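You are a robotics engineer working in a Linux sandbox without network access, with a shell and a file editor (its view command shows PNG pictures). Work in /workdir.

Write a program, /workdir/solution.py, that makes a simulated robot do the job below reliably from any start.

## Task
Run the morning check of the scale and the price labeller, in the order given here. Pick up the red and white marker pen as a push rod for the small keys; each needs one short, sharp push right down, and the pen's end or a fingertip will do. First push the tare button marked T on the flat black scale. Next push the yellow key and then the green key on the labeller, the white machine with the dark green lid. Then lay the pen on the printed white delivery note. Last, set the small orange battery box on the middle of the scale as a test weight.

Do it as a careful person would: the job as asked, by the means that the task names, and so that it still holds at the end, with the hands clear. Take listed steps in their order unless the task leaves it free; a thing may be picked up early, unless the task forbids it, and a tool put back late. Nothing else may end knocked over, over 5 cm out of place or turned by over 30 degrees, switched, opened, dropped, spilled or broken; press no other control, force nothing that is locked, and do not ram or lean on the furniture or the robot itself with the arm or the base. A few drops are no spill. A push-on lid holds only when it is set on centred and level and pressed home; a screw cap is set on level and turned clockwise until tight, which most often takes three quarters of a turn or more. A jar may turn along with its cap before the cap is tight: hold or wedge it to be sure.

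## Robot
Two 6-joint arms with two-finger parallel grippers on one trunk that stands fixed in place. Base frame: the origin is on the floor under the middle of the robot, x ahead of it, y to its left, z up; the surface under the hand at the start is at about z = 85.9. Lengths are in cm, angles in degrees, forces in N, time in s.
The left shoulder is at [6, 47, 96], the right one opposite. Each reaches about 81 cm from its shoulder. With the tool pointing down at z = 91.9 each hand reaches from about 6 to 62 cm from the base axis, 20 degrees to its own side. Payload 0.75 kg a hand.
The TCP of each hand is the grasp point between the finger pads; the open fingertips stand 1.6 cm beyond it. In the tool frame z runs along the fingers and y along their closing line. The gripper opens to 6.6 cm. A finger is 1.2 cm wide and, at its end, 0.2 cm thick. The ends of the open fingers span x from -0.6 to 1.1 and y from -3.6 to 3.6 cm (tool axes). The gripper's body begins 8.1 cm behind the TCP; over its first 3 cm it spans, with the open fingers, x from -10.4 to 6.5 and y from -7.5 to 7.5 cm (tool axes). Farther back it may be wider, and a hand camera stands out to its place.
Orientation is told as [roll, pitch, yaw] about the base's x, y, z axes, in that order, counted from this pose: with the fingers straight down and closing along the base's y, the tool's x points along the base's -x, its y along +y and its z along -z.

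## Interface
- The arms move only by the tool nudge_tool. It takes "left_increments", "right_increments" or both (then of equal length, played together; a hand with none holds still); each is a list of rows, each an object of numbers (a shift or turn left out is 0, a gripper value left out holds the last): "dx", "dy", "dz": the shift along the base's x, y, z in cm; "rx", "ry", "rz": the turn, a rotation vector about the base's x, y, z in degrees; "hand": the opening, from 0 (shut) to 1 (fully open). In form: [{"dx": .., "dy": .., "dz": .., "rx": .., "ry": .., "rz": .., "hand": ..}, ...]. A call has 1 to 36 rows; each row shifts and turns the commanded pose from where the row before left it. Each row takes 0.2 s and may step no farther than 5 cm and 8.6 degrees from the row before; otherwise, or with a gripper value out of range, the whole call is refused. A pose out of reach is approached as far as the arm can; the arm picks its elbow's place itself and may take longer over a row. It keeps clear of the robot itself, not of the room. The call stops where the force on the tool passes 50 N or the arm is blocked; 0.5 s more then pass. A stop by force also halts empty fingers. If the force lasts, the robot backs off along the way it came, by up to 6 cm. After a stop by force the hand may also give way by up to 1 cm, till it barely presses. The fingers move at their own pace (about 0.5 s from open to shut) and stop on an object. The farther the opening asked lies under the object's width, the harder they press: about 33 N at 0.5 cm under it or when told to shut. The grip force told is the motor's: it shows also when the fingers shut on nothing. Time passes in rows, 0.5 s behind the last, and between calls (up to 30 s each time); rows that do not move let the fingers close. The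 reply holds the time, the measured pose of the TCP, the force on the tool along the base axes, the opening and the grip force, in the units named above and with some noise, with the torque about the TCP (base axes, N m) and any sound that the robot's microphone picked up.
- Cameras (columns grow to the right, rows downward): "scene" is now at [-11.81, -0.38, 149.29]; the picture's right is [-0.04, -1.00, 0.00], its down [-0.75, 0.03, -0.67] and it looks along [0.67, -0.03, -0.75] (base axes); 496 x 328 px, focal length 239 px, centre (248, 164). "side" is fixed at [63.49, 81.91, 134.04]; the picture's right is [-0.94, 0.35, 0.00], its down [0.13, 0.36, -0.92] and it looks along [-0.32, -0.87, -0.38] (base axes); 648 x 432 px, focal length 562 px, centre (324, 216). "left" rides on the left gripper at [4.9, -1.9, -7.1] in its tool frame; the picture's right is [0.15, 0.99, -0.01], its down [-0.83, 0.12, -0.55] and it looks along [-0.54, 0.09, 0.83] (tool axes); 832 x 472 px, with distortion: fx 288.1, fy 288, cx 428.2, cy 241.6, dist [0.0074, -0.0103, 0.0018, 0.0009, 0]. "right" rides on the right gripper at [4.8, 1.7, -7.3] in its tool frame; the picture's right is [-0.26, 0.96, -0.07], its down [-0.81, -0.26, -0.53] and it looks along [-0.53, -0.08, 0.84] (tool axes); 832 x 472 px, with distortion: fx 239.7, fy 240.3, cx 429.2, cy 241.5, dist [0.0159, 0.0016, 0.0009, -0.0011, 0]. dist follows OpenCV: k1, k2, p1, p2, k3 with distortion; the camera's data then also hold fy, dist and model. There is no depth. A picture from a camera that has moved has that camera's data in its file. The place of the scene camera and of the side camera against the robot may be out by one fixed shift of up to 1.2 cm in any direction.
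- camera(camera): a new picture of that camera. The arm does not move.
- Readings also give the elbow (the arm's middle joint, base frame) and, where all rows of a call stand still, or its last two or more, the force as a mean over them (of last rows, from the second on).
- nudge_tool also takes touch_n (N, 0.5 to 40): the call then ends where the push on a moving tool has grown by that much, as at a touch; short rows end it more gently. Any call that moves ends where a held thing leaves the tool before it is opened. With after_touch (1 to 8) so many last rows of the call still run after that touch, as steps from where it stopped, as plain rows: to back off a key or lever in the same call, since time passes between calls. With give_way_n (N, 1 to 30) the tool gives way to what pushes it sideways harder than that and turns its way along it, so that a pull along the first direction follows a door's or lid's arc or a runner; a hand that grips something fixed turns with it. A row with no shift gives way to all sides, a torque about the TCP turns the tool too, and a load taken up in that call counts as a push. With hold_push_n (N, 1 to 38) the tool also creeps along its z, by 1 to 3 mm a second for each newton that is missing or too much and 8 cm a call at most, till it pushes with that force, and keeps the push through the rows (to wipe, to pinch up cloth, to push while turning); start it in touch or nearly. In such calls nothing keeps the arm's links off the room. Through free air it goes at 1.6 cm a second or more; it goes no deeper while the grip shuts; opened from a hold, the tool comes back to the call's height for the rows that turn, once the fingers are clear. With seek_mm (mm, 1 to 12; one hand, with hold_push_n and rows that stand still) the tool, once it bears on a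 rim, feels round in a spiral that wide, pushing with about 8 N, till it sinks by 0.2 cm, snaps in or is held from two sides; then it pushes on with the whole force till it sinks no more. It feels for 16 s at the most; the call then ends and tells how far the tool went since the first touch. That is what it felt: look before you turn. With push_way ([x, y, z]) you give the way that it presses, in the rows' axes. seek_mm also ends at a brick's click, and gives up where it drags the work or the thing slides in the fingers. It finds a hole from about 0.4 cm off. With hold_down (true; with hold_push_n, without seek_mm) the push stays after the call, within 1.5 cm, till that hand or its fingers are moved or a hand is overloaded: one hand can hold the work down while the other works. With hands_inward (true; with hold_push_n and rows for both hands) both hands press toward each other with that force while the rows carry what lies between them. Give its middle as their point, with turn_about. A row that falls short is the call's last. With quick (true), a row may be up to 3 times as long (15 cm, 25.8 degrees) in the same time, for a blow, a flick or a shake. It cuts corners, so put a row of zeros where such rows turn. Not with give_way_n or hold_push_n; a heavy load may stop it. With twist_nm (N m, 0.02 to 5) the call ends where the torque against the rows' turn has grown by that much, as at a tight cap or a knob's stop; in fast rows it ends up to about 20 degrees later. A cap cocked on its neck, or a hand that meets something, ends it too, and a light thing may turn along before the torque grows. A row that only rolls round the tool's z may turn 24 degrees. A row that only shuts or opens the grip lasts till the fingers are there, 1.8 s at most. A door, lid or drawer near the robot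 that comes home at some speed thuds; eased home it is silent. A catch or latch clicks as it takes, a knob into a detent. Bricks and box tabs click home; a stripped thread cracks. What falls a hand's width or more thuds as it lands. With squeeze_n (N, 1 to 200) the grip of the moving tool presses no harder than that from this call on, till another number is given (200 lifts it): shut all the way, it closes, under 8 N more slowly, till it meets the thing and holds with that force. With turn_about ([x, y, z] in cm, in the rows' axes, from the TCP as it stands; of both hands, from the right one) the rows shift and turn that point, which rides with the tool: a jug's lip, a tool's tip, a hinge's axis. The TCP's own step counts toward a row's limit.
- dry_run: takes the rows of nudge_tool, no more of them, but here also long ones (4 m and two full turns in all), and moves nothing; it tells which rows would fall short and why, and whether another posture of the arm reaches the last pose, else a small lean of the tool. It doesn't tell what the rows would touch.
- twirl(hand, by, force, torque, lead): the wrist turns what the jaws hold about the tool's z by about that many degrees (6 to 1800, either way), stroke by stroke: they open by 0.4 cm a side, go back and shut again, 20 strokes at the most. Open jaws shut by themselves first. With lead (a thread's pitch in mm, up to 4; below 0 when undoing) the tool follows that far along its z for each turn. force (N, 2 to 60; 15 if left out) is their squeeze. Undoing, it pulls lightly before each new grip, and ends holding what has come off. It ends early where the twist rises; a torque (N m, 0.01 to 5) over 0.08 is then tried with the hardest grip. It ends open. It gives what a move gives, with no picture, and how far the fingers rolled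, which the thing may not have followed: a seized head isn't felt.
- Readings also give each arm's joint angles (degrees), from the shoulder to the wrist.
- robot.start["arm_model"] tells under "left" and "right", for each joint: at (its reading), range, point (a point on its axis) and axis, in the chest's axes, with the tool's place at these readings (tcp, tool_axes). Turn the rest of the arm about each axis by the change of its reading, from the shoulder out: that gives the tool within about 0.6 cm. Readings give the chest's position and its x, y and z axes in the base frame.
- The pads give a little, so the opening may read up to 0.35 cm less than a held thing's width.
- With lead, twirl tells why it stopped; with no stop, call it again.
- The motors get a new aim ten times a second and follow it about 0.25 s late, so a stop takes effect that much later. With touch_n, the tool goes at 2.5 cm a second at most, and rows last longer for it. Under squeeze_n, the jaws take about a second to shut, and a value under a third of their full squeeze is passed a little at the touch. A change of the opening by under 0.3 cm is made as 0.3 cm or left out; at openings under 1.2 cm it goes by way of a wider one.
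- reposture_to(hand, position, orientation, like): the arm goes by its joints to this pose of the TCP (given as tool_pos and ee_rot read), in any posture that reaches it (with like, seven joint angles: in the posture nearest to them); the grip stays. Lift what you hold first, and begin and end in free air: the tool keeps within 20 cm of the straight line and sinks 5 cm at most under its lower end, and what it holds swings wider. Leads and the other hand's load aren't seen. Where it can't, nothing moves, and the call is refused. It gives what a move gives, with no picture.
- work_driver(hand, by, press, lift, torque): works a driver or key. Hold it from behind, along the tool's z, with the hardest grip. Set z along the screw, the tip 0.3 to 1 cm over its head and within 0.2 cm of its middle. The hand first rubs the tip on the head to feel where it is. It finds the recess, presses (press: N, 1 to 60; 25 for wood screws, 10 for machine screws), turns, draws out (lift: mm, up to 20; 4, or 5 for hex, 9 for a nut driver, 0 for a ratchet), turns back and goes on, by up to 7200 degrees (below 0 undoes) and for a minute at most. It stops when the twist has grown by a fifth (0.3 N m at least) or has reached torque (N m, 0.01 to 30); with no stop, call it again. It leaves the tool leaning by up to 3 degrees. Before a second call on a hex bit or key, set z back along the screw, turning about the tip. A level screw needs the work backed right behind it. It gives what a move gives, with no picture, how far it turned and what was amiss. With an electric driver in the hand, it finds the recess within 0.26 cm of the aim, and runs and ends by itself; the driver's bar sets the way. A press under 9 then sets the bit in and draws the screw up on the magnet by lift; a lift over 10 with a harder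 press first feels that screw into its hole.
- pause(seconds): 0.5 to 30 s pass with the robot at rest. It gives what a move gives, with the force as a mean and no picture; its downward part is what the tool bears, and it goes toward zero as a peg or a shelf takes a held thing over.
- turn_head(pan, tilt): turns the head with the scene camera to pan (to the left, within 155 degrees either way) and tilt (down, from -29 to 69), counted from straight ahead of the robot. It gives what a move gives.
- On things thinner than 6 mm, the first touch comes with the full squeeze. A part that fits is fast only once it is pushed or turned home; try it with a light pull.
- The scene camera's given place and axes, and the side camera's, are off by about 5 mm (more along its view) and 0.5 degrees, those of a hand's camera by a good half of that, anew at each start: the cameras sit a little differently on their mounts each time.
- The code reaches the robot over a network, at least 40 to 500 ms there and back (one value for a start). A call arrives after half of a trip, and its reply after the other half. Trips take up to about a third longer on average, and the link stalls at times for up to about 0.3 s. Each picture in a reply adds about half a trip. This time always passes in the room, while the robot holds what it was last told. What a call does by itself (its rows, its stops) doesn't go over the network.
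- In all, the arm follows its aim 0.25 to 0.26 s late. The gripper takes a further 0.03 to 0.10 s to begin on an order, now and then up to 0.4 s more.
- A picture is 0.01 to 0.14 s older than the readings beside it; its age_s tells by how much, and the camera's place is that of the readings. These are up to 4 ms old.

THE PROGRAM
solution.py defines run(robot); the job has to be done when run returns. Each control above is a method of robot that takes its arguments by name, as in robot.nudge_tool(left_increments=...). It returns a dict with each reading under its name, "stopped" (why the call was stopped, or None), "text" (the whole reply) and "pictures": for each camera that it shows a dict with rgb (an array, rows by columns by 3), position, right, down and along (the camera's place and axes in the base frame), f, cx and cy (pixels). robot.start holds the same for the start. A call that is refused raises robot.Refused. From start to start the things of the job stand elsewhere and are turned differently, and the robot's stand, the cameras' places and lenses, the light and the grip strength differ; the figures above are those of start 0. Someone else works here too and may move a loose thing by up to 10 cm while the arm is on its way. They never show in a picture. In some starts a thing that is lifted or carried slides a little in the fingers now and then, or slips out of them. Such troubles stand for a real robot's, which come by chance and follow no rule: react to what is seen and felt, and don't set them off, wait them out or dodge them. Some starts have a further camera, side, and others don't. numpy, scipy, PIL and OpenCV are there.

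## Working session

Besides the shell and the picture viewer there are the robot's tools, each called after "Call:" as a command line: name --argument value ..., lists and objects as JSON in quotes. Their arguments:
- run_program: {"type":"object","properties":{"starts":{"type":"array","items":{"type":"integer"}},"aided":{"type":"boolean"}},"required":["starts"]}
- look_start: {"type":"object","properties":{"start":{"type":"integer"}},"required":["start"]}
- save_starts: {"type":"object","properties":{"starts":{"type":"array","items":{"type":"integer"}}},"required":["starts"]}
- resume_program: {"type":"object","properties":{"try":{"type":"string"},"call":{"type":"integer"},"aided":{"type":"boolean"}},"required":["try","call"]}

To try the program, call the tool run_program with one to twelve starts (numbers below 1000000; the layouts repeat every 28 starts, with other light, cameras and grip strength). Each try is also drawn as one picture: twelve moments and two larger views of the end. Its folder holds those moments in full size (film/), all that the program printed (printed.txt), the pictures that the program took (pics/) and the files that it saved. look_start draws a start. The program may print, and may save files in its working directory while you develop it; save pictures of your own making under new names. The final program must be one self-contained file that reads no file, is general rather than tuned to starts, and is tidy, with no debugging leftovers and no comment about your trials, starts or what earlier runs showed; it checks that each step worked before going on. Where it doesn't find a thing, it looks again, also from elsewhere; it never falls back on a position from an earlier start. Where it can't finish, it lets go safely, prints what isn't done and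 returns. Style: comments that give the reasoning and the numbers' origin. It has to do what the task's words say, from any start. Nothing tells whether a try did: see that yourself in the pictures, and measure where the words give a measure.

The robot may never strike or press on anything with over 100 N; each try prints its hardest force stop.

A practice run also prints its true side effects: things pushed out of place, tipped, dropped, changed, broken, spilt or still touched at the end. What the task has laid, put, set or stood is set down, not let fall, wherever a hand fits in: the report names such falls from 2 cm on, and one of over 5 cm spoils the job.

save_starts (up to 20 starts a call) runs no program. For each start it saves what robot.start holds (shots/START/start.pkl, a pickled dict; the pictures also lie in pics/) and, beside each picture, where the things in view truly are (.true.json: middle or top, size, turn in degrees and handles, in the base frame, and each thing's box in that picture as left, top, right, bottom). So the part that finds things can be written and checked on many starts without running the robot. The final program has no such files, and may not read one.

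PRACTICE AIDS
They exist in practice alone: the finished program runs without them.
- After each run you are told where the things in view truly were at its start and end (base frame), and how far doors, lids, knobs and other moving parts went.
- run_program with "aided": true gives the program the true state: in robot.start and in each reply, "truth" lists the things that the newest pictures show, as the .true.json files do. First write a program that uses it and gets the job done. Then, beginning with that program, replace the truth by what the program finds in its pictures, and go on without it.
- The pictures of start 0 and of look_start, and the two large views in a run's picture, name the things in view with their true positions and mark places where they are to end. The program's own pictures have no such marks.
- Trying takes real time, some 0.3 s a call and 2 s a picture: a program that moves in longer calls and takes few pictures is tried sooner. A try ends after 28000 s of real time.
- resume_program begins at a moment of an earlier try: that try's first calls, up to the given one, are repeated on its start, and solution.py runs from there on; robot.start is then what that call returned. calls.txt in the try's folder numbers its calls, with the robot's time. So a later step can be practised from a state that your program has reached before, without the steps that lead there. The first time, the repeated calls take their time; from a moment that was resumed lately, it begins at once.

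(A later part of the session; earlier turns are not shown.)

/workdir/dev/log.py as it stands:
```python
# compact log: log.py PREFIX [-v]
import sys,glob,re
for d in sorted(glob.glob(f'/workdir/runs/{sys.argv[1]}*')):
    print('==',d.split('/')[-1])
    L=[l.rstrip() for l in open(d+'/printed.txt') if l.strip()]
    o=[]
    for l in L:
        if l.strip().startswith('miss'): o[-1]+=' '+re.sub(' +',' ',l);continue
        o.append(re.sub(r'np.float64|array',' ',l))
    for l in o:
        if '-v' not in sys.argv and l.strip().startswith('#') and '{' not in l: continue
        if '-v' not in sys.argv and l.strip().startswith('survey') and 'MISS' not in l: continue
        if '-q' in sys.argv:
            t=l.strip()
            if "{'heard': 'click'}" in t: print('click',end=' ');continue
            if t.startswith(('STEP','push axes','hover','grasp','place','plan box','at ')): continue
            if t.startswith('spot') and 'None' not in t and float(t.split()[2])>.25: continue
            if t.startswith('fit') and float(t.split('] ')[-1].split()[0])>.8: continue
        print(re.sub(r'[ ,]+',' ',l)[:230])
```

Call:
run_program --starts '[114,115,116,117,118,120,121,122,123,124,126,127]' --aided true

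```text
start 114: the program ran to its end; ended at 163 s after 92 calls; force stops 0; side effects: none; picture: runs/019_start114/film.png
truly, at the start (base frame, cm): marker pen middle [32.5, 18.7, 86.0], turned 137.0 degrees; kitchen scale tare button middle [46.8, -25.4, 87.0], slid to -0.0 (shut 0.0, open 0.2); clear key middle [62.0, -14.0, 95.3], slid to -0.0 (shut 0.0, open 0.2); print key middle [62.1, -8.5, 95.3], slid to -0.0 (shut 0.0, open 0.2); delivery note middle [55.0, 26.5, 85.1], turned -123.0 degrees; battery box middle [45.0, 6.5, 87.1], turned -118.0 degrees; kitchen scale pan top [44.1, -14.0, 86.9], turned -15.0 degrees; kitchen scale middle [43.7, -15.7, 86.0], turned -15.0 degrees
truly, at the end (base frame, cm): marker pen middle [54.9, 25.8, 86.1], turned -162.0 degrees; clear key middle [62.0, -14.0, 95.3], slid to -0.0 (shut 0.0, open 0.2); print key middle [62.1, -8.5, 95.3], slid to -0.0 (shut 0.0, open 0.2); delivery note middle [55.0, 26.5, 85.1], turned -123.0 degrees; battery box middle [44.1, -13.9, 88.9]; kitchen scale pan top [44.1, -13.9, 86.9], turned -14.0 degrees; bathroom cleaner bottle middle [58.6, 61.0, 88.6], turned 177.0 degrees
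truly, parts that move: kitchen scale tare button slides from 0 (shut) to 2 (open) mm: -0 at the start, -0 to -0 on the way, -0 at the end; clear key slides from 0 (shut) to 2 (open) mm: -0 at the start, -0 to -0 on the way, -0 at the end; print key slides from 0 (shut) to 2 (open) mm: -0 at the start, -0 to -0 on the way, -0 at the end; left bench drawer slides from 0 (shut) to 330 (open) mm: 0 at the start, 0 to 0 on the way, 0 at the end; right bench drawer slides from 0 (shut) to 330 (open) mm: 0 at the start, 0 to 0 on the way, 0 at the end; labeller roll lid turns from 0 (shut) to 105 (open) degrees: -0 at the start, -0 to -0 on the way, -0 at the end

start 115: the program ran to its end; ended at 140 s after 62 calls; force stops 0; side effects: none; picture: runs/019_start115/film.png
truly, at the start (base frame, cm): marker pen middle [36.8, 25.6, 87.3], turned 66.0 degrees; kitchen scale tare button middle [44.2, -21.3, 88.3], slid to -0.0 (shut 0.0, open 0.2); clear key middle [59.7, -10.5, 96.5], slid to -0.0 (shut 0.0, open 0.2); print key middle [59.5, -5.0, 96.5], slid to -0.0 (shut 0.0, open 0.2); delivery note middle [53.5, 36.2, 86.4], turned -77.0 degrees; battery box middle [26.8, 12.0, 88.3], turned 87.0 degrees; kitchen scale pan top [40.7, -10.1, 88.1], turned -10.0 degrees; kitchen scale middle [40.3, -11.9, 87.2], turned -10.0 degrees; price labeller middle [64.7, -13.8, 97.1], turned -88.0 degrees; labeller roll lid middle [68.3, -7.7, 96.9], turned to -0.0 degrees (shut 0.0, open 105.0)
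truly, at the end (base frame, cm): marker pen middle [43.5, 15.8, 87.3], turned -39.0 degrees; kitchen scale tare button middle [44.2, -21.3, 88.3], slid to -0.0 (shut 0.0, open 0.2); clear key middle [59.7, -10.5, 96.5], slid to -0.0 (shut 0.0, open 0.2); print key middle [59.5, -5.0, 96.5], slid to -0.0 (shut 0.0, open 0.2); delivery note middle [53.5, 36.2, 86.4], turned -77.0 degrees; battery box middle [26.8, 12.0, 88.3], turned 87.0 degrees; kitchen scale pan top [40.7, -10.1, 88.1], turned -10.0 degrees; bathroom cleaner bottle middle [48.9, 66.1, 89.8], turned -177.0 degrees; grey tote middle [54.1, 66.3, 91.8], turned -87.0 degrees; left bench drawer middle [37.7, 45.2, 74.4], slid to 0.0 (shut 0.0, open 33.0); bathroom cleaner cap middle [59.7, 56.5, 89.8], turned -177.0 degrees; bathroom cleaner bottle middle [59.2, 66.6, 89.8], turned -177.0 degrees; right bench drawer middle [40.5, -30.8, 74.4], slid to 0.0 (shut 0.0, open 33.0)
truly, parts that move: kitchen scale tare button slides from 0 (shut) to 2 (open) mm: -0 at the start, -0 to -0 on the way, -0 at the end; clear key slides from 0 (shut) to 2 (open) mm: -0 at the start, -0 to -0 on the way, -0 at the end; print key slides from 0 (shut) to 2 (open) mm: -0 at the start, -0 to -0 on the way, -0 at the end; labeller roll lid turns from 0 (shut) to 105 (open) degrees: -0 at the start, -0 to -0 on the way, -0 at the end; left bench drawer slides from 0 (shut) to 330 (open) mm: 0 at the start, 0 to 0 on the way, 0 at the end; right bench drawer slides from 0 (shut) to 330 (open) mm: 0 at the start, 0 to 0 on the way, 0 at the end

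start 116: the program ran to its end; ended at 237 s after 113 calls; force stops 0; side effects: none; picture: runs/019_start116/film.png
truly, at the start (base frame, cm): marker pen middle [34.8, 31.8, 87.4], turned -158.0 degrees; kitchen scale tare button middle [48.3, -28.8, 88.4], slid to -0.0 (shut 0.0, open 0.2); clear key middle [61.5, -19.1, 96.6], slid to -0.0 (shut 0.0, open 0.2); print key middle [61.4, -13.6, 96.6], slid to -0.0 (shut 0.0, open 0.2); delivery note middle [54.7, 17.3, 86.5], turned -89.0 degrees; battery box middle [53.4, 0.7, 88.5], turned 0.0 degrees; kitchen scale pan top [42.6, -18.4, 88.3], turned 1.0 degrees; kitchen scale middle [42.7, -20.2, 87.4], turned 1.0 degrees; price labeller middle [66.3, -22.6, 97.2], turned -89.0 degrees; labeller roll lid middle [70.1, -16.5, 97.0], turned to -0.0 degrees (shut 0.0, open 105.0)
truly, at the end (base frame, cm): marker pen middle [55.7, 17.3, 87.4], turned 130.0 degrees; clear key middle [61.5, -19.1, 96.6], slid to -0.0 (shut 0.0, open 0.2); print key middle [61.4, -13.6, 96.6], slid to -0.0 (shut 0.0, open 0.2); delivery note middle [54.7, 17.3, 86.5], turned -89.0 degrees; battery box middle [43.2, -18.8, 90.2]; kitchen scale pan top [42.6, -18.4, 88.3], turned 1.0 degrees; bathroom cleaner bottle middle [57.7, 54.5, 89.9], turned -143.0 degrees; kitchen scale middle [42.7, -20.2, 87.4], turned 1.0 degrees; right bench drawer middle [41.7, -38.8, 74.5], slid to 0.0 (shut 0.0, open 33.0); grey tote middle [61.9, 57.6, 92.0], turned -53.0 degrees
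truly, parts that move: kitchen scale tare button slides from 0 (shut) to 2 (open) mm: -0 at the start, -0 to -0 on the way, -0 at the end; clear key slides from 0 (shut) to 2 (open) mm: -0 at the start, -0 to -0 on the way, -0 at the end; print key slides from 0 (shut) to 2 (open) mm: -0 at the start, -0 to -0 on the way, -0 at the end; labeller roll lid turns from 0 (shut) to 105 (open) degrees: -0 at the start, -0 to -0 on the way, -0 at the end; right bench drawer slides from 0 (shut) to 330 (open) mm: 0 at the start, 0 to 0 on the way, 0 at the end; left bench drawer slides from 0 (shut) to 330 (open) mm: 0 at the start, 0 to 0 on the way, 0 at the end

start 117: the program ran to its end; ended at 270 s after 114 calls; force stops 0; side effects: battery box tipped; battery box was dropped, not set down; battery box was let fall 21 cm into its place; picture: runs/019_start117/film.png
truly, at the start (base frame, cm): marker pen middle [43.3, 15.0, 87.4], turned 142.0 degrees; kitchen scale tare button middle [47.3, -26.4, 88.4], slid to -0.0 (shut 0.0, open 0.2); clear key middle [61.2, -16.7, 96.7], slid to -0.0 (shut 0.0, open 0.2); print key middle [61.4, -11.2, 96.7], slid to -0.0 (shut 0.0, open 0.2); delivery note middle [56.9, 30.2, 86.5], turned -7.0 degrees; battery box middle [49.4, 0.2, 88.5], turned 129.0 degrees; kitchen scale pan top [40.8, -16.6, 88.3], turned 6.0 degrees; kitchen scale middle [40.9, -18.4, 87.4], turned 6.0 degrees; price labeller middle [65.9, -20.4, 97.2], turned -92.0 degrees; right bench drawer middle [40.6, -35.5, 74.5], slid to 0.0 (shut 0.0, open 33.0); labeller roll lid middle [69.9, -14.5, 97.1], turned to -0.0 degrees (shut 0.0, open 105.0)
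truly, at the end (base frame, cm): marker pen middle [56.1, 32.8, 87.3], turned -152.0 degrees; kitchen scale tare button middle [47.3, -26.4, 88.4], slid to -0.0 (shut 0.0, open 0.2); clear key middle [61.2, -16.7, 96.7], slid to -0.0 (shut 0.0, open 0.2); print key middle [61.4, -11.2, 96.7], slid to -0.0 (shut 0.0, open 0.2); delivery note middle [56.6, 30.9, 86.5], turned -8.0 degrees; battery box middle [34.7, -43.5, 88.5]; kitchen scale pan top [40.6, -16.7, 88.3], turned 7.0 degrees; bathroom cleaner cap middle [53.3, 54.9, 89.9], turned 138.0 degrees; kitchen scale middle [40.9, -18.5, 87.4], turned 7.0 degrees; right bench drawer middle [40.6, -35.5, 74.5], slid to 0.0 (shut 0.0, open 33.0); bathroom cleaner cap middle [61.0, 48.0, 89.9], turned 138.0 degrees
truly, parts that move: kitchen scale tare button slides from 0 (shut) to 2 (open) mm: -0 at the start, -0 to -0 on the way, -0 at the end; clear key slides from 0 (shut) to 2 (open) mm: -0 at the start, -0 to -0 on the way, -0 at the end; print key slides from 0 (shut) to 2 (open) mm: -0 at the start, -0 to -0 on the way, -0 at the end; right bench drawer slides from 0 (shut) to 330 (open) mm: 0 at the start, 0 to 0 on the way, 0 at the end; labeller roll lid turns from 0 (shut) to 105 (open) degrees: -0 at the start, -0 to -0 on the way, -0 at the end; left bench drawer slides from 0 (shut) to 330 (open) mm: 0 at the start, 0 to 0 on the way, 0 at the end

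start 118: the program ran to its end; ended at 227 s after 111 calls; force stops 0; side effects: none; picture: runs/019_start118/film.png
truly, at the start (base frame, cm): marker pen middle [37.0, 21.8, 86.4], turned -100.0 degrees; kitchen scale tare button middle [46.6, -21.2, 87.4], slid to -0.0 (shut 0.0, open 0.2); clear key middle [63.8, -9.9, 95.6], slid to -0.0 (shut 0.0, open 0.2); print key middle [64.0, -4.4, 95.6], slid to -0.0 (shut 0.0, open 0.2); delivery note middle [52.6, 36.5, 85.5], turned 82.0 degrees; battery box middle [41.9, 17.6, 87.5], turned -99.0 degrees; kitchen scale pan top [43.9, -9.8, 87.3], turned -14.0 degrees; kitchen scale middle [43.4, -11.5, 86.4], turned -14.0 degrees
truly, at the end (base frame, cm): marker pen middle [53.5, 37.3, 86.3], turned 120.0 degrees; kitchen scale tare button middle [46.6, -21.2, 87.4], slid to -0.0 (shut 0.0, open 0.2); clear key middle [63.8, -9.9, 95.6], slid to -0.0 (shut 0.0, open 0.2); print key middle [64.0, -4.4, 95.6], slid to -0.0 (shut 0.0, open 0.2); delivery note middle [52.6, 36.5, 85.5], turned 82.0 degrees; battery box middle [43.3, -9.9, 89.3]; kitchen scale pan top [43.9, -9.8, 87.3], turned -14.0 degrees
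truly, parts that move: kitchen scale tare button slides from 0 (shut) to 2 (open) mm: -0 at the start, -0 to -0 on the way, -0 at the end; clear key slides from 0 (shut) to 2 (open) mm: -0 at the start, -0 to -0 on the way, -0 at the end; print key slides from 0 (shut) to 2 (open) mm: -0 at the start, -0 to -0 on the way, -0 at the end; left bench drawer slides from 0 (shut) to 330 (open) mm: 0 at the start, 0 to 0 on the way, 0 at the end; labeller roll lid turns from 0 (shut) to 105 (open) degrees: -0 at the start, -0 to -0 on the way, -0 at the end; right bench drawer slides from 0 (shut) to 330 (open) mm: 0 at the start, 0 to 0 on the way, 0 at the end

start 120: the program ran to its end; ended at 255 s after 145 calls; force stops 0; side effects: none; picture: runs/019_start120/film.png
truly, at the start (base frame, cm): marker pen middle [34.4, 21.5, 86.7], turned 55.0 degrees; kitchen scale tare button middle [53.9, -29.6, 87.7], slid to -0.0 (shut 0.0, open 0.2); clear key middle [65.6, -18.5, 96.0], slid to -0.0 (shut 0.0, open 0.2); print key middle [65.0, -13.1, 96.0], slid to -0.0 (shut 0.0, open 0.2); delivery note middle [56.0, 22.2, 85.8], turned -82.0 degrees; battery box middle [40.6, 5.9, 87.8], turned -59.0 degrees; kitchen scale pan top [46.9, -20.2, 87.6], turned 8.0 degrees; kitchen scale middle [47.2, -22.0, 86.7], turned 8.0 degrees
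truly, at the end (base frame, cm): marker pen middle [56.2, 21.4, 86.7], turned -41.0 degrees; kitchen scale tare button middle [53.9, -29.6, 87.7], slid to -0.0 (shut 0.0, open 0.2); clear key middle [65.6, -18.5, 96.0], slid to -0.0 (shut 0.0, open 0.2); print key middle [65.0, -13.1, 96.0], slid to -0.0 (shut 0.0, open 0.2); delivery note middle [56.0, 22.2, 85.8], turned -82.0 degrees; battery box middle [46.6, -19.9, 89.6]; kitchen scale pan top [46.9, -20.2, 87.6], turned 8.0 degrees; bathroom cleaner bottle middle [51.9, 54.2, 89.3], turned -148.0 degrees; grey tote middle [56.3, 57.0, 91.3], turned -58.0 degrees; kitchen scale middle [47.2, -22.0, 86.7], turned 8.0 degrees; bathroom cleaner bottle middle [60.6, 59.7, 89.3], turned -148.0 degrees
truly, parts that move: kitchen scale tare button slides from 0 (shut) to 2 (open) mm: -0 at the start, -0 to -0 on the way, -0 at the end; clear key slides from 0 (shut) to 2 (open) mm: -0 at the start, -0 to -0 on the way, -0 at the end; print key slides from 0 (shut) to 2 (open) mm: -0 at the start, -0 to -0 on the way, -0 at the end; left bench drawer slides from 0 (shut) to 330 (open) mm: 0 at the start, 0 to 0 on the way, 0 at the end; right bench drawer slides from 0 (shut) to 330 (open) mm: 0 at the start, 0 to 0 on the way, 0 at the end; labeller roll lid turns from 0 (shut) to 105 (open) degrees: -0 at the start, -0 to -0 on the way, -0 at the end

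start 121: the program ran to its end; ended at 172 s after 86 calls; force stops 0; side effects: none; picture: runs/019_start121/film.png
truly, at the start (base frame, cm): marker pen middle [34.6, 31.0, 86.6], turned 180.0 degrees; kitchen scale tare button middle [47.5, -19.9, 87.6], slid to -0.0 (shut 0.0, open 0.2); clear key middle [61.6, -8.1, 95.9], slid to -0.0 (shut 0.0, open 0.2); print key middle [61.5, -2.6, 95.9], slid to -0.0 (shut 0.0, open 0.2); delivery note middle [52.4, 29.5, 85.7], turned 1.0 degrees; battery box middle [30.6, 20.8, 87.7], turned -123.0 degrees; kitchen scale pan top [43.5, -8.9, 87.5], turned -8.0 degrees; kitchen scale middle [43.2, -10.7, 86.6], turned -8.0 degrees; price labeller middle [66.6, -11.4, 96.4], turned -88.0 degrees; labeller roll lid middle [70.2, -5.3, 96.3], turned to -0.0 degrees (shut 0.0, open 105.0)
truly, at the end (base frame, cm): marker pen middle [51.8, 31.1, 86.6], turned -144.0 degrees; kitchen scale tare button middle [47.5, -19.9, 87.6], slid to -0.0 (shut 0.0, open 0.2); clear key middle [61.6, -8.1, 95.9], slid to -0.0 (shut 0.0, open 0.2); print key middle [61.5, -2.6, 95.9], slid to -0.0 (shut 0.0, open 0.2); delivery note middle [52.3, 29.7, 85.7], turned 1.0 degrees; battery box middle [43.0, -8.8, 89.5]; kitchen scale pan top [43.4, -8.9, 87.5], turned -8.0 degrees; bathroom cleaner bottle middle [53.8, 70.3, 89.2], turned -172.0 degrees
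truly, parts that move: kitchen scale tare button slides from 0 (shut) to 2 (open) mm: -0 at the start, -0 to -0 on the way, -0 at the end; clear key slides from 0 (shut) to 2 (open) mm: -0 at the start, -0 to -0 on the way, -0 at the end; print key slides from 0 (shut) to 2 (open) mm: -0 at the start, -0 to -0 on the way, -0 at the end; labeller roll lid turns from 0 (shut) to 105 (open) degrees: -0 at the start, -0 to -0 on the way, -0 at the end; left bench drawer slides from 0 (shut) to 330 (open) mm: 0 at the start, 0 to 0 on the way, 0 at the end; right bench drawer slides from 0 (shut) to 330 (open) mm: 0 at the start, 0 to 0 on the way, 0 at the end

start 122: the program ran to its end; ended at 173 s after 90 calls; force stops 0; side effects: none; picture: runs/019_start122/film.png
truly, at the start (base frame, cm): marker pen middle [42.2, 30.7, 87.2], turned -47.0 degrees; kitchen scale tare button middle [55.6, -23.1, 88.2], slid to -0.0 (shut 0.0, open 0.2); clear key middle [66.4, -14.7, 96.5], slid to -0.0 (shut 0.0, open 0.2); print key middle [66.3, -9.2, 96.5], slid to -0.0 (shut 0.0, open 0.2); delivery note middle [57.0, 30.4, 86.3], turned -102.0 degrees; battery box middle [45.8, 8.7, 88.3], turned 43.0 degrees; kitchen scale pan top [47.9, -14.1, 88.1], turned 13.0 degrees; kitchen scale middle [48.3, -15.9, 87.2], turned 13.0 degrees
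truly, at the end (base frame, cm): marker pen middle [55.9, 29.4, 87.2], turned -63.0 degrees; kitchen scale tare button middle [55.8, -22.9, 88.2], slid to -0.0 (shut 0.0, open 0.2); clear key middle [66.4, -14.7, 96.5], slid to -0.0 (shut 0.0, open 0.2); print key middle [66.3, -9.2, 96.5], slid to -0.0 (shut 0.0, open 0.2); delivery note middle [56.0, 29.6, 86.3], turned -102.0 degrees; battery box middle [47.6, -14.0, 90.1]; kitchen scale pan top [48.0, -14.1, 88.1], turned 14.0 degrees
truly, parts that move: kitchen scale tare button slides from 0 (shut) to 2 (open) mm: -0 at the start, -0 to -0 on the way, -0 at the end; clear key slides from 0 (shut) to 2 (open) mm: -0 at the start, -0 to -0 on the way, -0 at the end; print key slides from 0 (shut) to 2 (open) mm: -0 at the start, -0 to -0 on the way, -0 at the end; left bench drawer slides from 0 (shut) to 330 (open) mm: 0 at the start, 0 to 0 on the way, 0 at the end; right bench drawer slides from 0 (shut) to 330 (open) mm: 0 at the start, 0 to 0 on the way, 0 at the end; labeller roll lid turns from 0 (shut) to 105 (open) degrees: -0 at the start, -0 to -0 on the way, -0 at the end

start 123: the program ran to its end; ended at 265 s after 132 calls; force stops 3, the hardest at 69 N; side effects: none; picture: runs/019_start123/film.png
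truly, at the start (base frame, cm): marker pen middle [43.6, 25.9, 86.9], turned -60.0 degrees; kitchen scale tare button middle [51.6, -29.1, 87.9], slid to -0.0 (shut 0.0, open 0.2); clear key middle [64.4, -21.0, 96.1], slid to -0.0 (shut 0.0, open 0.2); print key middle [65.0, -15.5, 96.1], slid to -0.0 (shut 0.0, open 0.2); delivery note middle [60.0, 20.3, 86.0], turned -103.0 degrees; battery box middle [57.8, 2.2, 88.0], turned -159.0 degrees; kitchen scale pan top [45.7, -18.9, 87.8], turned 2.0 degrees; kitchen scale middle [45.8, -20.7, 86.9], turned 2.0 degrees; price labeller middle [68.9, -25.0, 96.7], turned -96.0 degrees; right bench drawer middle [42.6, -38.4, 74.0], slid to 0.0 (shut 0.0, open 33.0)
truly, at the end (base frame, cm): marker pen middle [61.0, 21.0, 86.8], turned -59.0 degrees; clear key middle [64.4, -21.0, 96.1], slid to -0.0 (shut 0.0, open 0.2); print key middle [65.0, -15.5, 96.1], slid to -0.0 (shut 0.0, open 0.2); delivery note middle [60.7, 20.6, 86.0], turned -103.0 degrees; battery box middle [45.7, -19.0, 89.7]; kitchen scale pan top [45.7, -18.9, 87.8], turned 2.0 degrees; kitchen scale middle [45.8, -20.7, 86.9], turned 2.0 degrees; right bench drawer middle [42.6, -38.4, 74.0], slid to 0.0 (shut 0.0, open 33.0)
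truly, parts that move: kitchen scale tare button slides from 0 (shut) to 2 (open) mm: -0 at the start, -0 to -0 on the way, -0 at the end; clear key slides from 0 (shut) to 2 (open) mm: -0 at the start, -0 to -0 on the way, -0 at the end; print key slides from 0 (shut) to 2 (open) mm: -0 at the start, -0 to -0 on the way, -0 at the end; right bench drawer slides from 0 (shut) to 330 (open) mm: 0 at the start, 0 to 0 on the way, 0 at the end; left bench drawer slides from 0 (shut) to 330 (open) mm: 0 at the start, 0 to 0 on the way, 0 at the end; labeller roll lid turns from 0 (shut) to 105 (open) degrees: -0 at the start, -0 to -0 on the way, -0 at the end

start 124: the program ran to its end; ended at 190 s after 93 calls; force stops 0; side effects: none; picture: runs/019_start124/film.png
truly, at the start (base frame, cm): marker pen middle [40.2, 47.2, 86.4], turned 100.0 degrees; kitchen scale tare button middle [49.8, -15.9, 87.4], slid to -0.0 (shut 0.0, open 0.2); clear key middle [62.6, -7.0, 95.7], slid to -0.0 (shut 0.0, open 0.2); print key middle [62.4, -1.5, 95.7], slid to -0.0 (shut 0.0, open 0.2); delivery note middle [56.8, 28.6, 85.5], turned -92.0 degrees; battery box middle [43.3, 23.3, 87.5], turned 131.0 degrees; kitchen scale pan top [42.2, -6.9, 87.3], turned 12.0 degrees; kitchen scale middle [42.6, -8.6, 86.4], turned 12.0 degrees; boxed bulb middle [70.4, 27.3, 91.3], turned -41.0 degrees; price labeller middle [67.5, -10.4, 96.3], turned -88.0 degrees; left bench drawer middle [41.1, 48.9, 73.6], slid to 0.0 (shut 0.0, open 33.0)
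truly, at the end (base frame, cm): marker pen middle [56.7, 28.9, 86.5], turned -70.0 degrees; kitchen scale tare button middle [49.8, -15.9, 87.4], slid to -0.0 (shut 0.0, open 0.2); clear key middle [62.6, -7.0, 95.7], slid to -0.0 (shut 0.0, open 0.2); print key middle [62.4, -1.5, 95.7], slid to -0.0 (shut 0.0, open 0.2); delivery note middle [56.8, 28.6, 85.5], turned -92.0 degrees; battery box middle [42.0, -6.7, 89.3]; kitchen scale pan top [42.2, -6.9, 87.3], turned 12.0 degrees; bathroom cleaner cap middle [56.3, 61.3, 89.0], turned -177.0 degrees; bathroom cleaner bottle middle [55.7, 71.4, 89.0], turned -177.0 degrees; left bench drawer middle [41.1, 48.9, 73.6], slid to 0.0 (shut 0.0, open 33.0)
truly, parts that move: kitchen scale tare button slides from 0 (shut) to 2 (open) mm: -0 at the start, -0 to -0 on the way, -0 at the end; clear key slides from 0 (shut) to 2 (open) mm: -0 at the start, -0 to -0 on the way, -0 at the end; print key slides from 0 (shut) to 2 (open) mm: -0 at the start, -0 to -0 on the way, -0 at the end; left bench drawer slides from 0 (shut) to 330 (open) mm: 0 at the start, 0 to 0 on the way, 0 at the end; right bench drawer slides from 0 (shut) to 330 (open) mm: 0 at the start, 0 to 0 on the way, 0 at the end; labeller roll lid turns from 0 (shut) to 105 (open) degrees: -0 at the start, -0 to -0 on the way, -0 at the end

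start 126: the program ran to its end; ended at 198 s after 99 calls; force stops 0; side effects: none; picture: runs/019_start126/film.png
truly, at the start (base frame, cm): marker pen middle [29.8, 28.1, 85.9], turned 65.0 degrees; kitchen scale tare button middle [50.3, -17.7, 86.9], slid to -0.0 (shut 0.0, open 0.2); clear key middle [62.7, -8.6, 95.2], slid to -0.0 (shut 0.0, open 0.2); print key middle [62.8, -3.1, 95.2], slid to -0.0 (shut 0.0, open 0.2); delivery note middle [56.1, 40.4, 85.0], turned -164.0 degrees; battery box middle [44.5, 13.3, 87.0], turned -169.0 degrees; kitchen scale pan top [43.7, -7.9, 86.8], turned 6.0 degrees; kitchen scale middle [43.9, -9.7, 85.9], turned 6.0 degrees; right bench drawer middle [42.6, -27.9, 73.1], slid to 0.0 (shut 0.0, open 33.0)
truly, at the end (base frame, cm): marker pen middle [55.7, 41.2, 86.0], turned -30.0 degrees; kitchen scale tare button middle [50.3, -17.7, 86.9], slid to -0.0 (shut 0.0, open 0.2); clear key middle [62.7, -8.6, 95.2], slid to -0.0 (shut 0.0, open 0.2); print key middle [62.8, -3.1, 95.2], slid to -0.0 (shut 0.0, open 0.2); delivery note middle [56.1, 40.5, 85.0], turned -164.0 degrees; battery box middle [44.0, -6.9, 88.8]; kitchen scale pan top [43.7, -7.9, 86.8], turned 6.0 degrees
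truly, parts that move: kitchen scale tare button slides from 0 (shut) to 2 (open) mm: -0 at the start, -0 to -0 on the way, -0 at the end; clear key slides from 0 (shut) to 2 (open) mm: -0 at the start, -0 to -0 on the way, -0 at the end; print key slides from 0 (shut) to 2 (open) mm: -0 at the start, -0 to -0 on the way, -0 at the end; right bench drawer slides from 0 (shut) to 330 (open) mm: 0 at the start, 0 to 0 on the way, 0 at the end; left bench drawer slides from 0 (shut) to 330 (open) mm: 0 at the start, 0 to 0 on the way, 0 at the end; labeller roll lid turns from 0 (shut) to 105 (open) degrees: -0 at the start, -0 to -0 on the way, -0 at the end

start 127: the program ran to its end; ended at 172 s after 85 calls; force stops 0; side effects: none; picture: runs/019_start127/film.png
truly, at the start (base frame, cm): marker pen middle [44.9, 29.2, 87.3], turned -73.0 degrees; kitchen scale tare button middle [49.0, -19.5, 88.3], slid to -0.0 (shut 0.0, open 0.2); clear key middle [62.4, -11.1, 96.6], slid to -0.0 (shut 0.0, open 0.2); print key middle [63.0, -5.6, 96.6], slid to -0.0 (shut 0.0, open 0.2); delivery note middle [60.0, 23.0, 86.4], turned -115.0 degrees; battery box middle [49.1, 8.3, 88.4], turned 11.0 degrees; kitchen scale pan top [43.7, -9.0, 88.2], turned -1.0 degrees; kitchen scale middle [43.7, -10.8, 87.3], turned -1.0 degrees; right bench drawer middle [40.3, -28.1, 74.4], slid to -0.0 (shut 0.0, open 33.0); price labeller middle [66.8, -15.1, 97.1], turned -97.0 degrees
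truly, at the end (base frame, cm): marker pen middle [60.2, 22.6, 87.3], turned 111.0 degrees; kitchen scale tare button middle [49.1, -19.4, 88.3], slid to -0.0 (shut 0.0, open 0.2); clear key middle [62.4, -11.1, 96.6], slid to -0.0 (shut 0.0, open 0.2); print key middle [63.0, -5.6, 96.6], slid to -0.0 (shut 0.0, open 0.2); delivery note middle [60.0, 23.0, 86.4], turned -115.0 degrees; battery box middle [43.5, -8.8, 90.2]; kitchen scale pan top [43.7, -9.0, 88.2], turned 0.0 degrees
truly, parts that move: kitchen scale tare button slides from 0 (shut) to 2 (open) mm: -0 at the start, -0 to -0 on the way, -0 at the end; clear key slides from 0 (shut) to 2 (open) mm: -0 at the start, -0 to -0 on the way, -0 at the end; print key slides from 0 (shut) to 2 (open) mm: -0 at the start, -0 to -0 on the way, -0 at the end; right bench drawer slides from 0 (shut) to 330 (open) mm: -0 at the start, -0 to -0 on the way, -0 at the end; left bench drawer slides from 0 (shut) to 330 (open) mm: 0 at the start, 0 to 0 on the way, 0 at the end; labeller roll lid turns from 0 (shut) to 105 (open) degrees: -0 at the start, -0 to -0 on the way, -0 at the end
```

```bash
cd /workdir; python dev/log.py 019 -q | cut -c1-170
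```

```text
== 019_start114
click click click  pen on note [ 0. -0.13 -0. ]
 box on scale [ 0.64 -0.12 -0. ]
 pen on note [-0.19 -0.6 -0. ]
The morning check is done.
== 019_start115
 spot scale 0.15 ( ([ 42.63 -14.29 86.39]) 76 (1.8))
Trying to push the tare button: the scale is not clearly seen.
 spot scale 0.15 ( ([ 42.63 -14.29 86.39]) 76 (1.8))
Trying to push the tare button: the scale is not clearly seen.
 spot scale 0.15 ( ([ 42.63 -14.29 86.39]) 76 (1.8))
Trying to push the tare button: the scale is not clearly seen.
 spot scale 0.15 ( ([ 42.63 -14.29 86.39]) 76 (1.8))
Trying to push the tare button: the scale is not clearly seen.
 spot scale 0.15 ( ([ 42.63 -14.29 86.39]) 76 (1.8))
Trying to push the tare button: the scale is not clearly seen.
Not done: push the tare button; push the yellow key; push the green key; lay the pen on the note; set the box on the scale; see that the pen is still on the note.
== 019_start116
 spot scale 0.21 ( ([ 43.19 -19.24 86.33]) 352 (1.8))
click click click  pen on note [ 0.02 -1.08 -0. ]
 box on scale [ 0.5 1.52 -0. ]
Trying to set the box on the scale: the box is off the scale's middle.
 box on scale [-0.4 0.24 -0. ]
 pen on note [ 0.03 -0.9 -0. ]
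The morning check is done.
== 019_start117
click click click  pen on note [ 7.12 3.38 -0. ]
Trying to set the box on the scale: the box slipped out of the fingers.
 #95 t203.5 R 17 [29.56 -40.22 114.06] [2.0 -4.8 8.5] F [-2.4 -0.3 -2.0] w 1.02 0.2 move<park {'stopped': 'stopped in row 14 (right hand): the held thing left the tool; t
Trying to set the box on the scale: the right arm was stopped.
 survey MISSED box 0.55
 spot box 0.55 None
Trying to set the box on the scale: the box is not where it was.
 survey MISSED box 0.55
 spot box 0.55 None
Trying to set the box on the scale: the box is not where it was.
 survey MISSED box 0.55
 spot box 0.55 None
Trying to set the box on the scale: the box is not where it was.
Not done: set the box on the scale; see that the pen is still on the note.
== 019_start118
 fit pen [36.19 21.77 86.24] 260 0.996 skew [-3.08 0.87 -0.5 ] 0.77 [44 30]
 #21 t44.7 L 6 [35.78 20.45 91.25] [-16.0 -9.5 82.6] F [-1.1 -1.2 0.1] w 0.0 23.7 move<go {'stopped': 'stopped in row 6 (left hand): the held thing left the tool; the com
Trying to pick up the pen: the pen slipped out of the fingers.
click click click  pen on note [ 0.58 -0.86 -0. ]
 box on scale [ 1.03 0.03 -0. ]
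 pen on note [ 1.11 -0.79 -0. ]
The morning check is done.
== 019_start120
Trying to push the tare button: the key did not click.
Trying to push the tare button: the key did not click.
click click click  pen on note [-1.61 -0.64 -0. ]
 box on scale [ 0.93 -0.2 -0. ]
 pen on note [-1.62 -0.67 -0. ]
The morning check is done.
== 019_start121
 spot scale 0.24 ( ([ 43.71 -10.17 86.13]) 352 (1.8))
click click click  pen on note [-8.29 -2.91 -0. ]
 box on scale [ 0.59 -0.13 -0. ]
 pen on note [ 0.22 1.47 -0. ]
The morning check is done.
== 019_start122
click click click  pen on note [-0.94 -0.3 -0. ]
 box on scale [ 0.82 -0.11 -0. ]
 pen on note [-0.58 -0.43 -0. ]
The morning check is done.
== 019_start123
 fit pen [44.1 25.55 86.25] 300 1.005 skew [-0.17 0.27 0.02] 0.0 [0 0]
Trying to pick up the pen: the pen is not clearly seen.
click click click  pen on note [ 0.78 0.36 -0. ]
 #85 t184.5 R 14 [57.03 2.5 91.4] [-3.0 -51.8 24.3] F [-18.1 -24.1 -1.9] w 4.45 4.9 move<travel {'stopped': 'stopped in row 4 (right hand): the force on the tool passed i
 #86 t186.0 R 14 [56.4 1.43 90.72] [-2.6 -51.2 22.5] F [-17.5 -21.9 -1.4] w 4.42 4.4 move<travel {'stopped': 'stopped in row 5 (right hand): the force on the tool passed 
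 #87 t187.2 R 12 [55.48 -0.32 88.95] [-3.6 -50.0 21.1] F [-15.4 -20.3 -1.0] w 4.42 4.0 move<travel {'stopped': 'stopped in row 3 (right hand): the force on the tool passe
 box on scale [ 3.03 -2.7 -0. ]
Trying to set the box on the scale: the box is off the scale's middle.
 box on scale [ 0.58 0.07 -0. ]
 pen on note [ 0.65 0.11 -0. ]
The morning check is done.
== 019_start124
click click click  pen on note [ 0.56 0.12 -0. ]
 box on scale [ 0.33 -0.33 -0. ]
 pen on note [ 0.47 0.07 -0. ]
The morning check is done.
== 019_start126
 fit pen [29.63 28.63 85.51] 65 0.99 skew [-1.13 0.48 0.02] 0.0 [0 0]
Trying to pick up the pen: the pen is not clearly seen.
 fit pen [34.73 30.9 85.15] 56 0.996 skew [ 1.3 -0.5 0.11] 0.8 [37 32]
click click click  pen on note [-0.79 1.05 -0. ]
 box on scale [-0.13 -1. -0. ]
 pen on note [-0.2 1.33 -0. ]
The morning check is done.
== 019_start127
click click click  pen on note [-0.29 -0.06 -0. ]
 box on scale [ 0.51 -0.2 -0. ]
 pen on note [-0.59 -0.11 -0. ]
The morning check is done.
```

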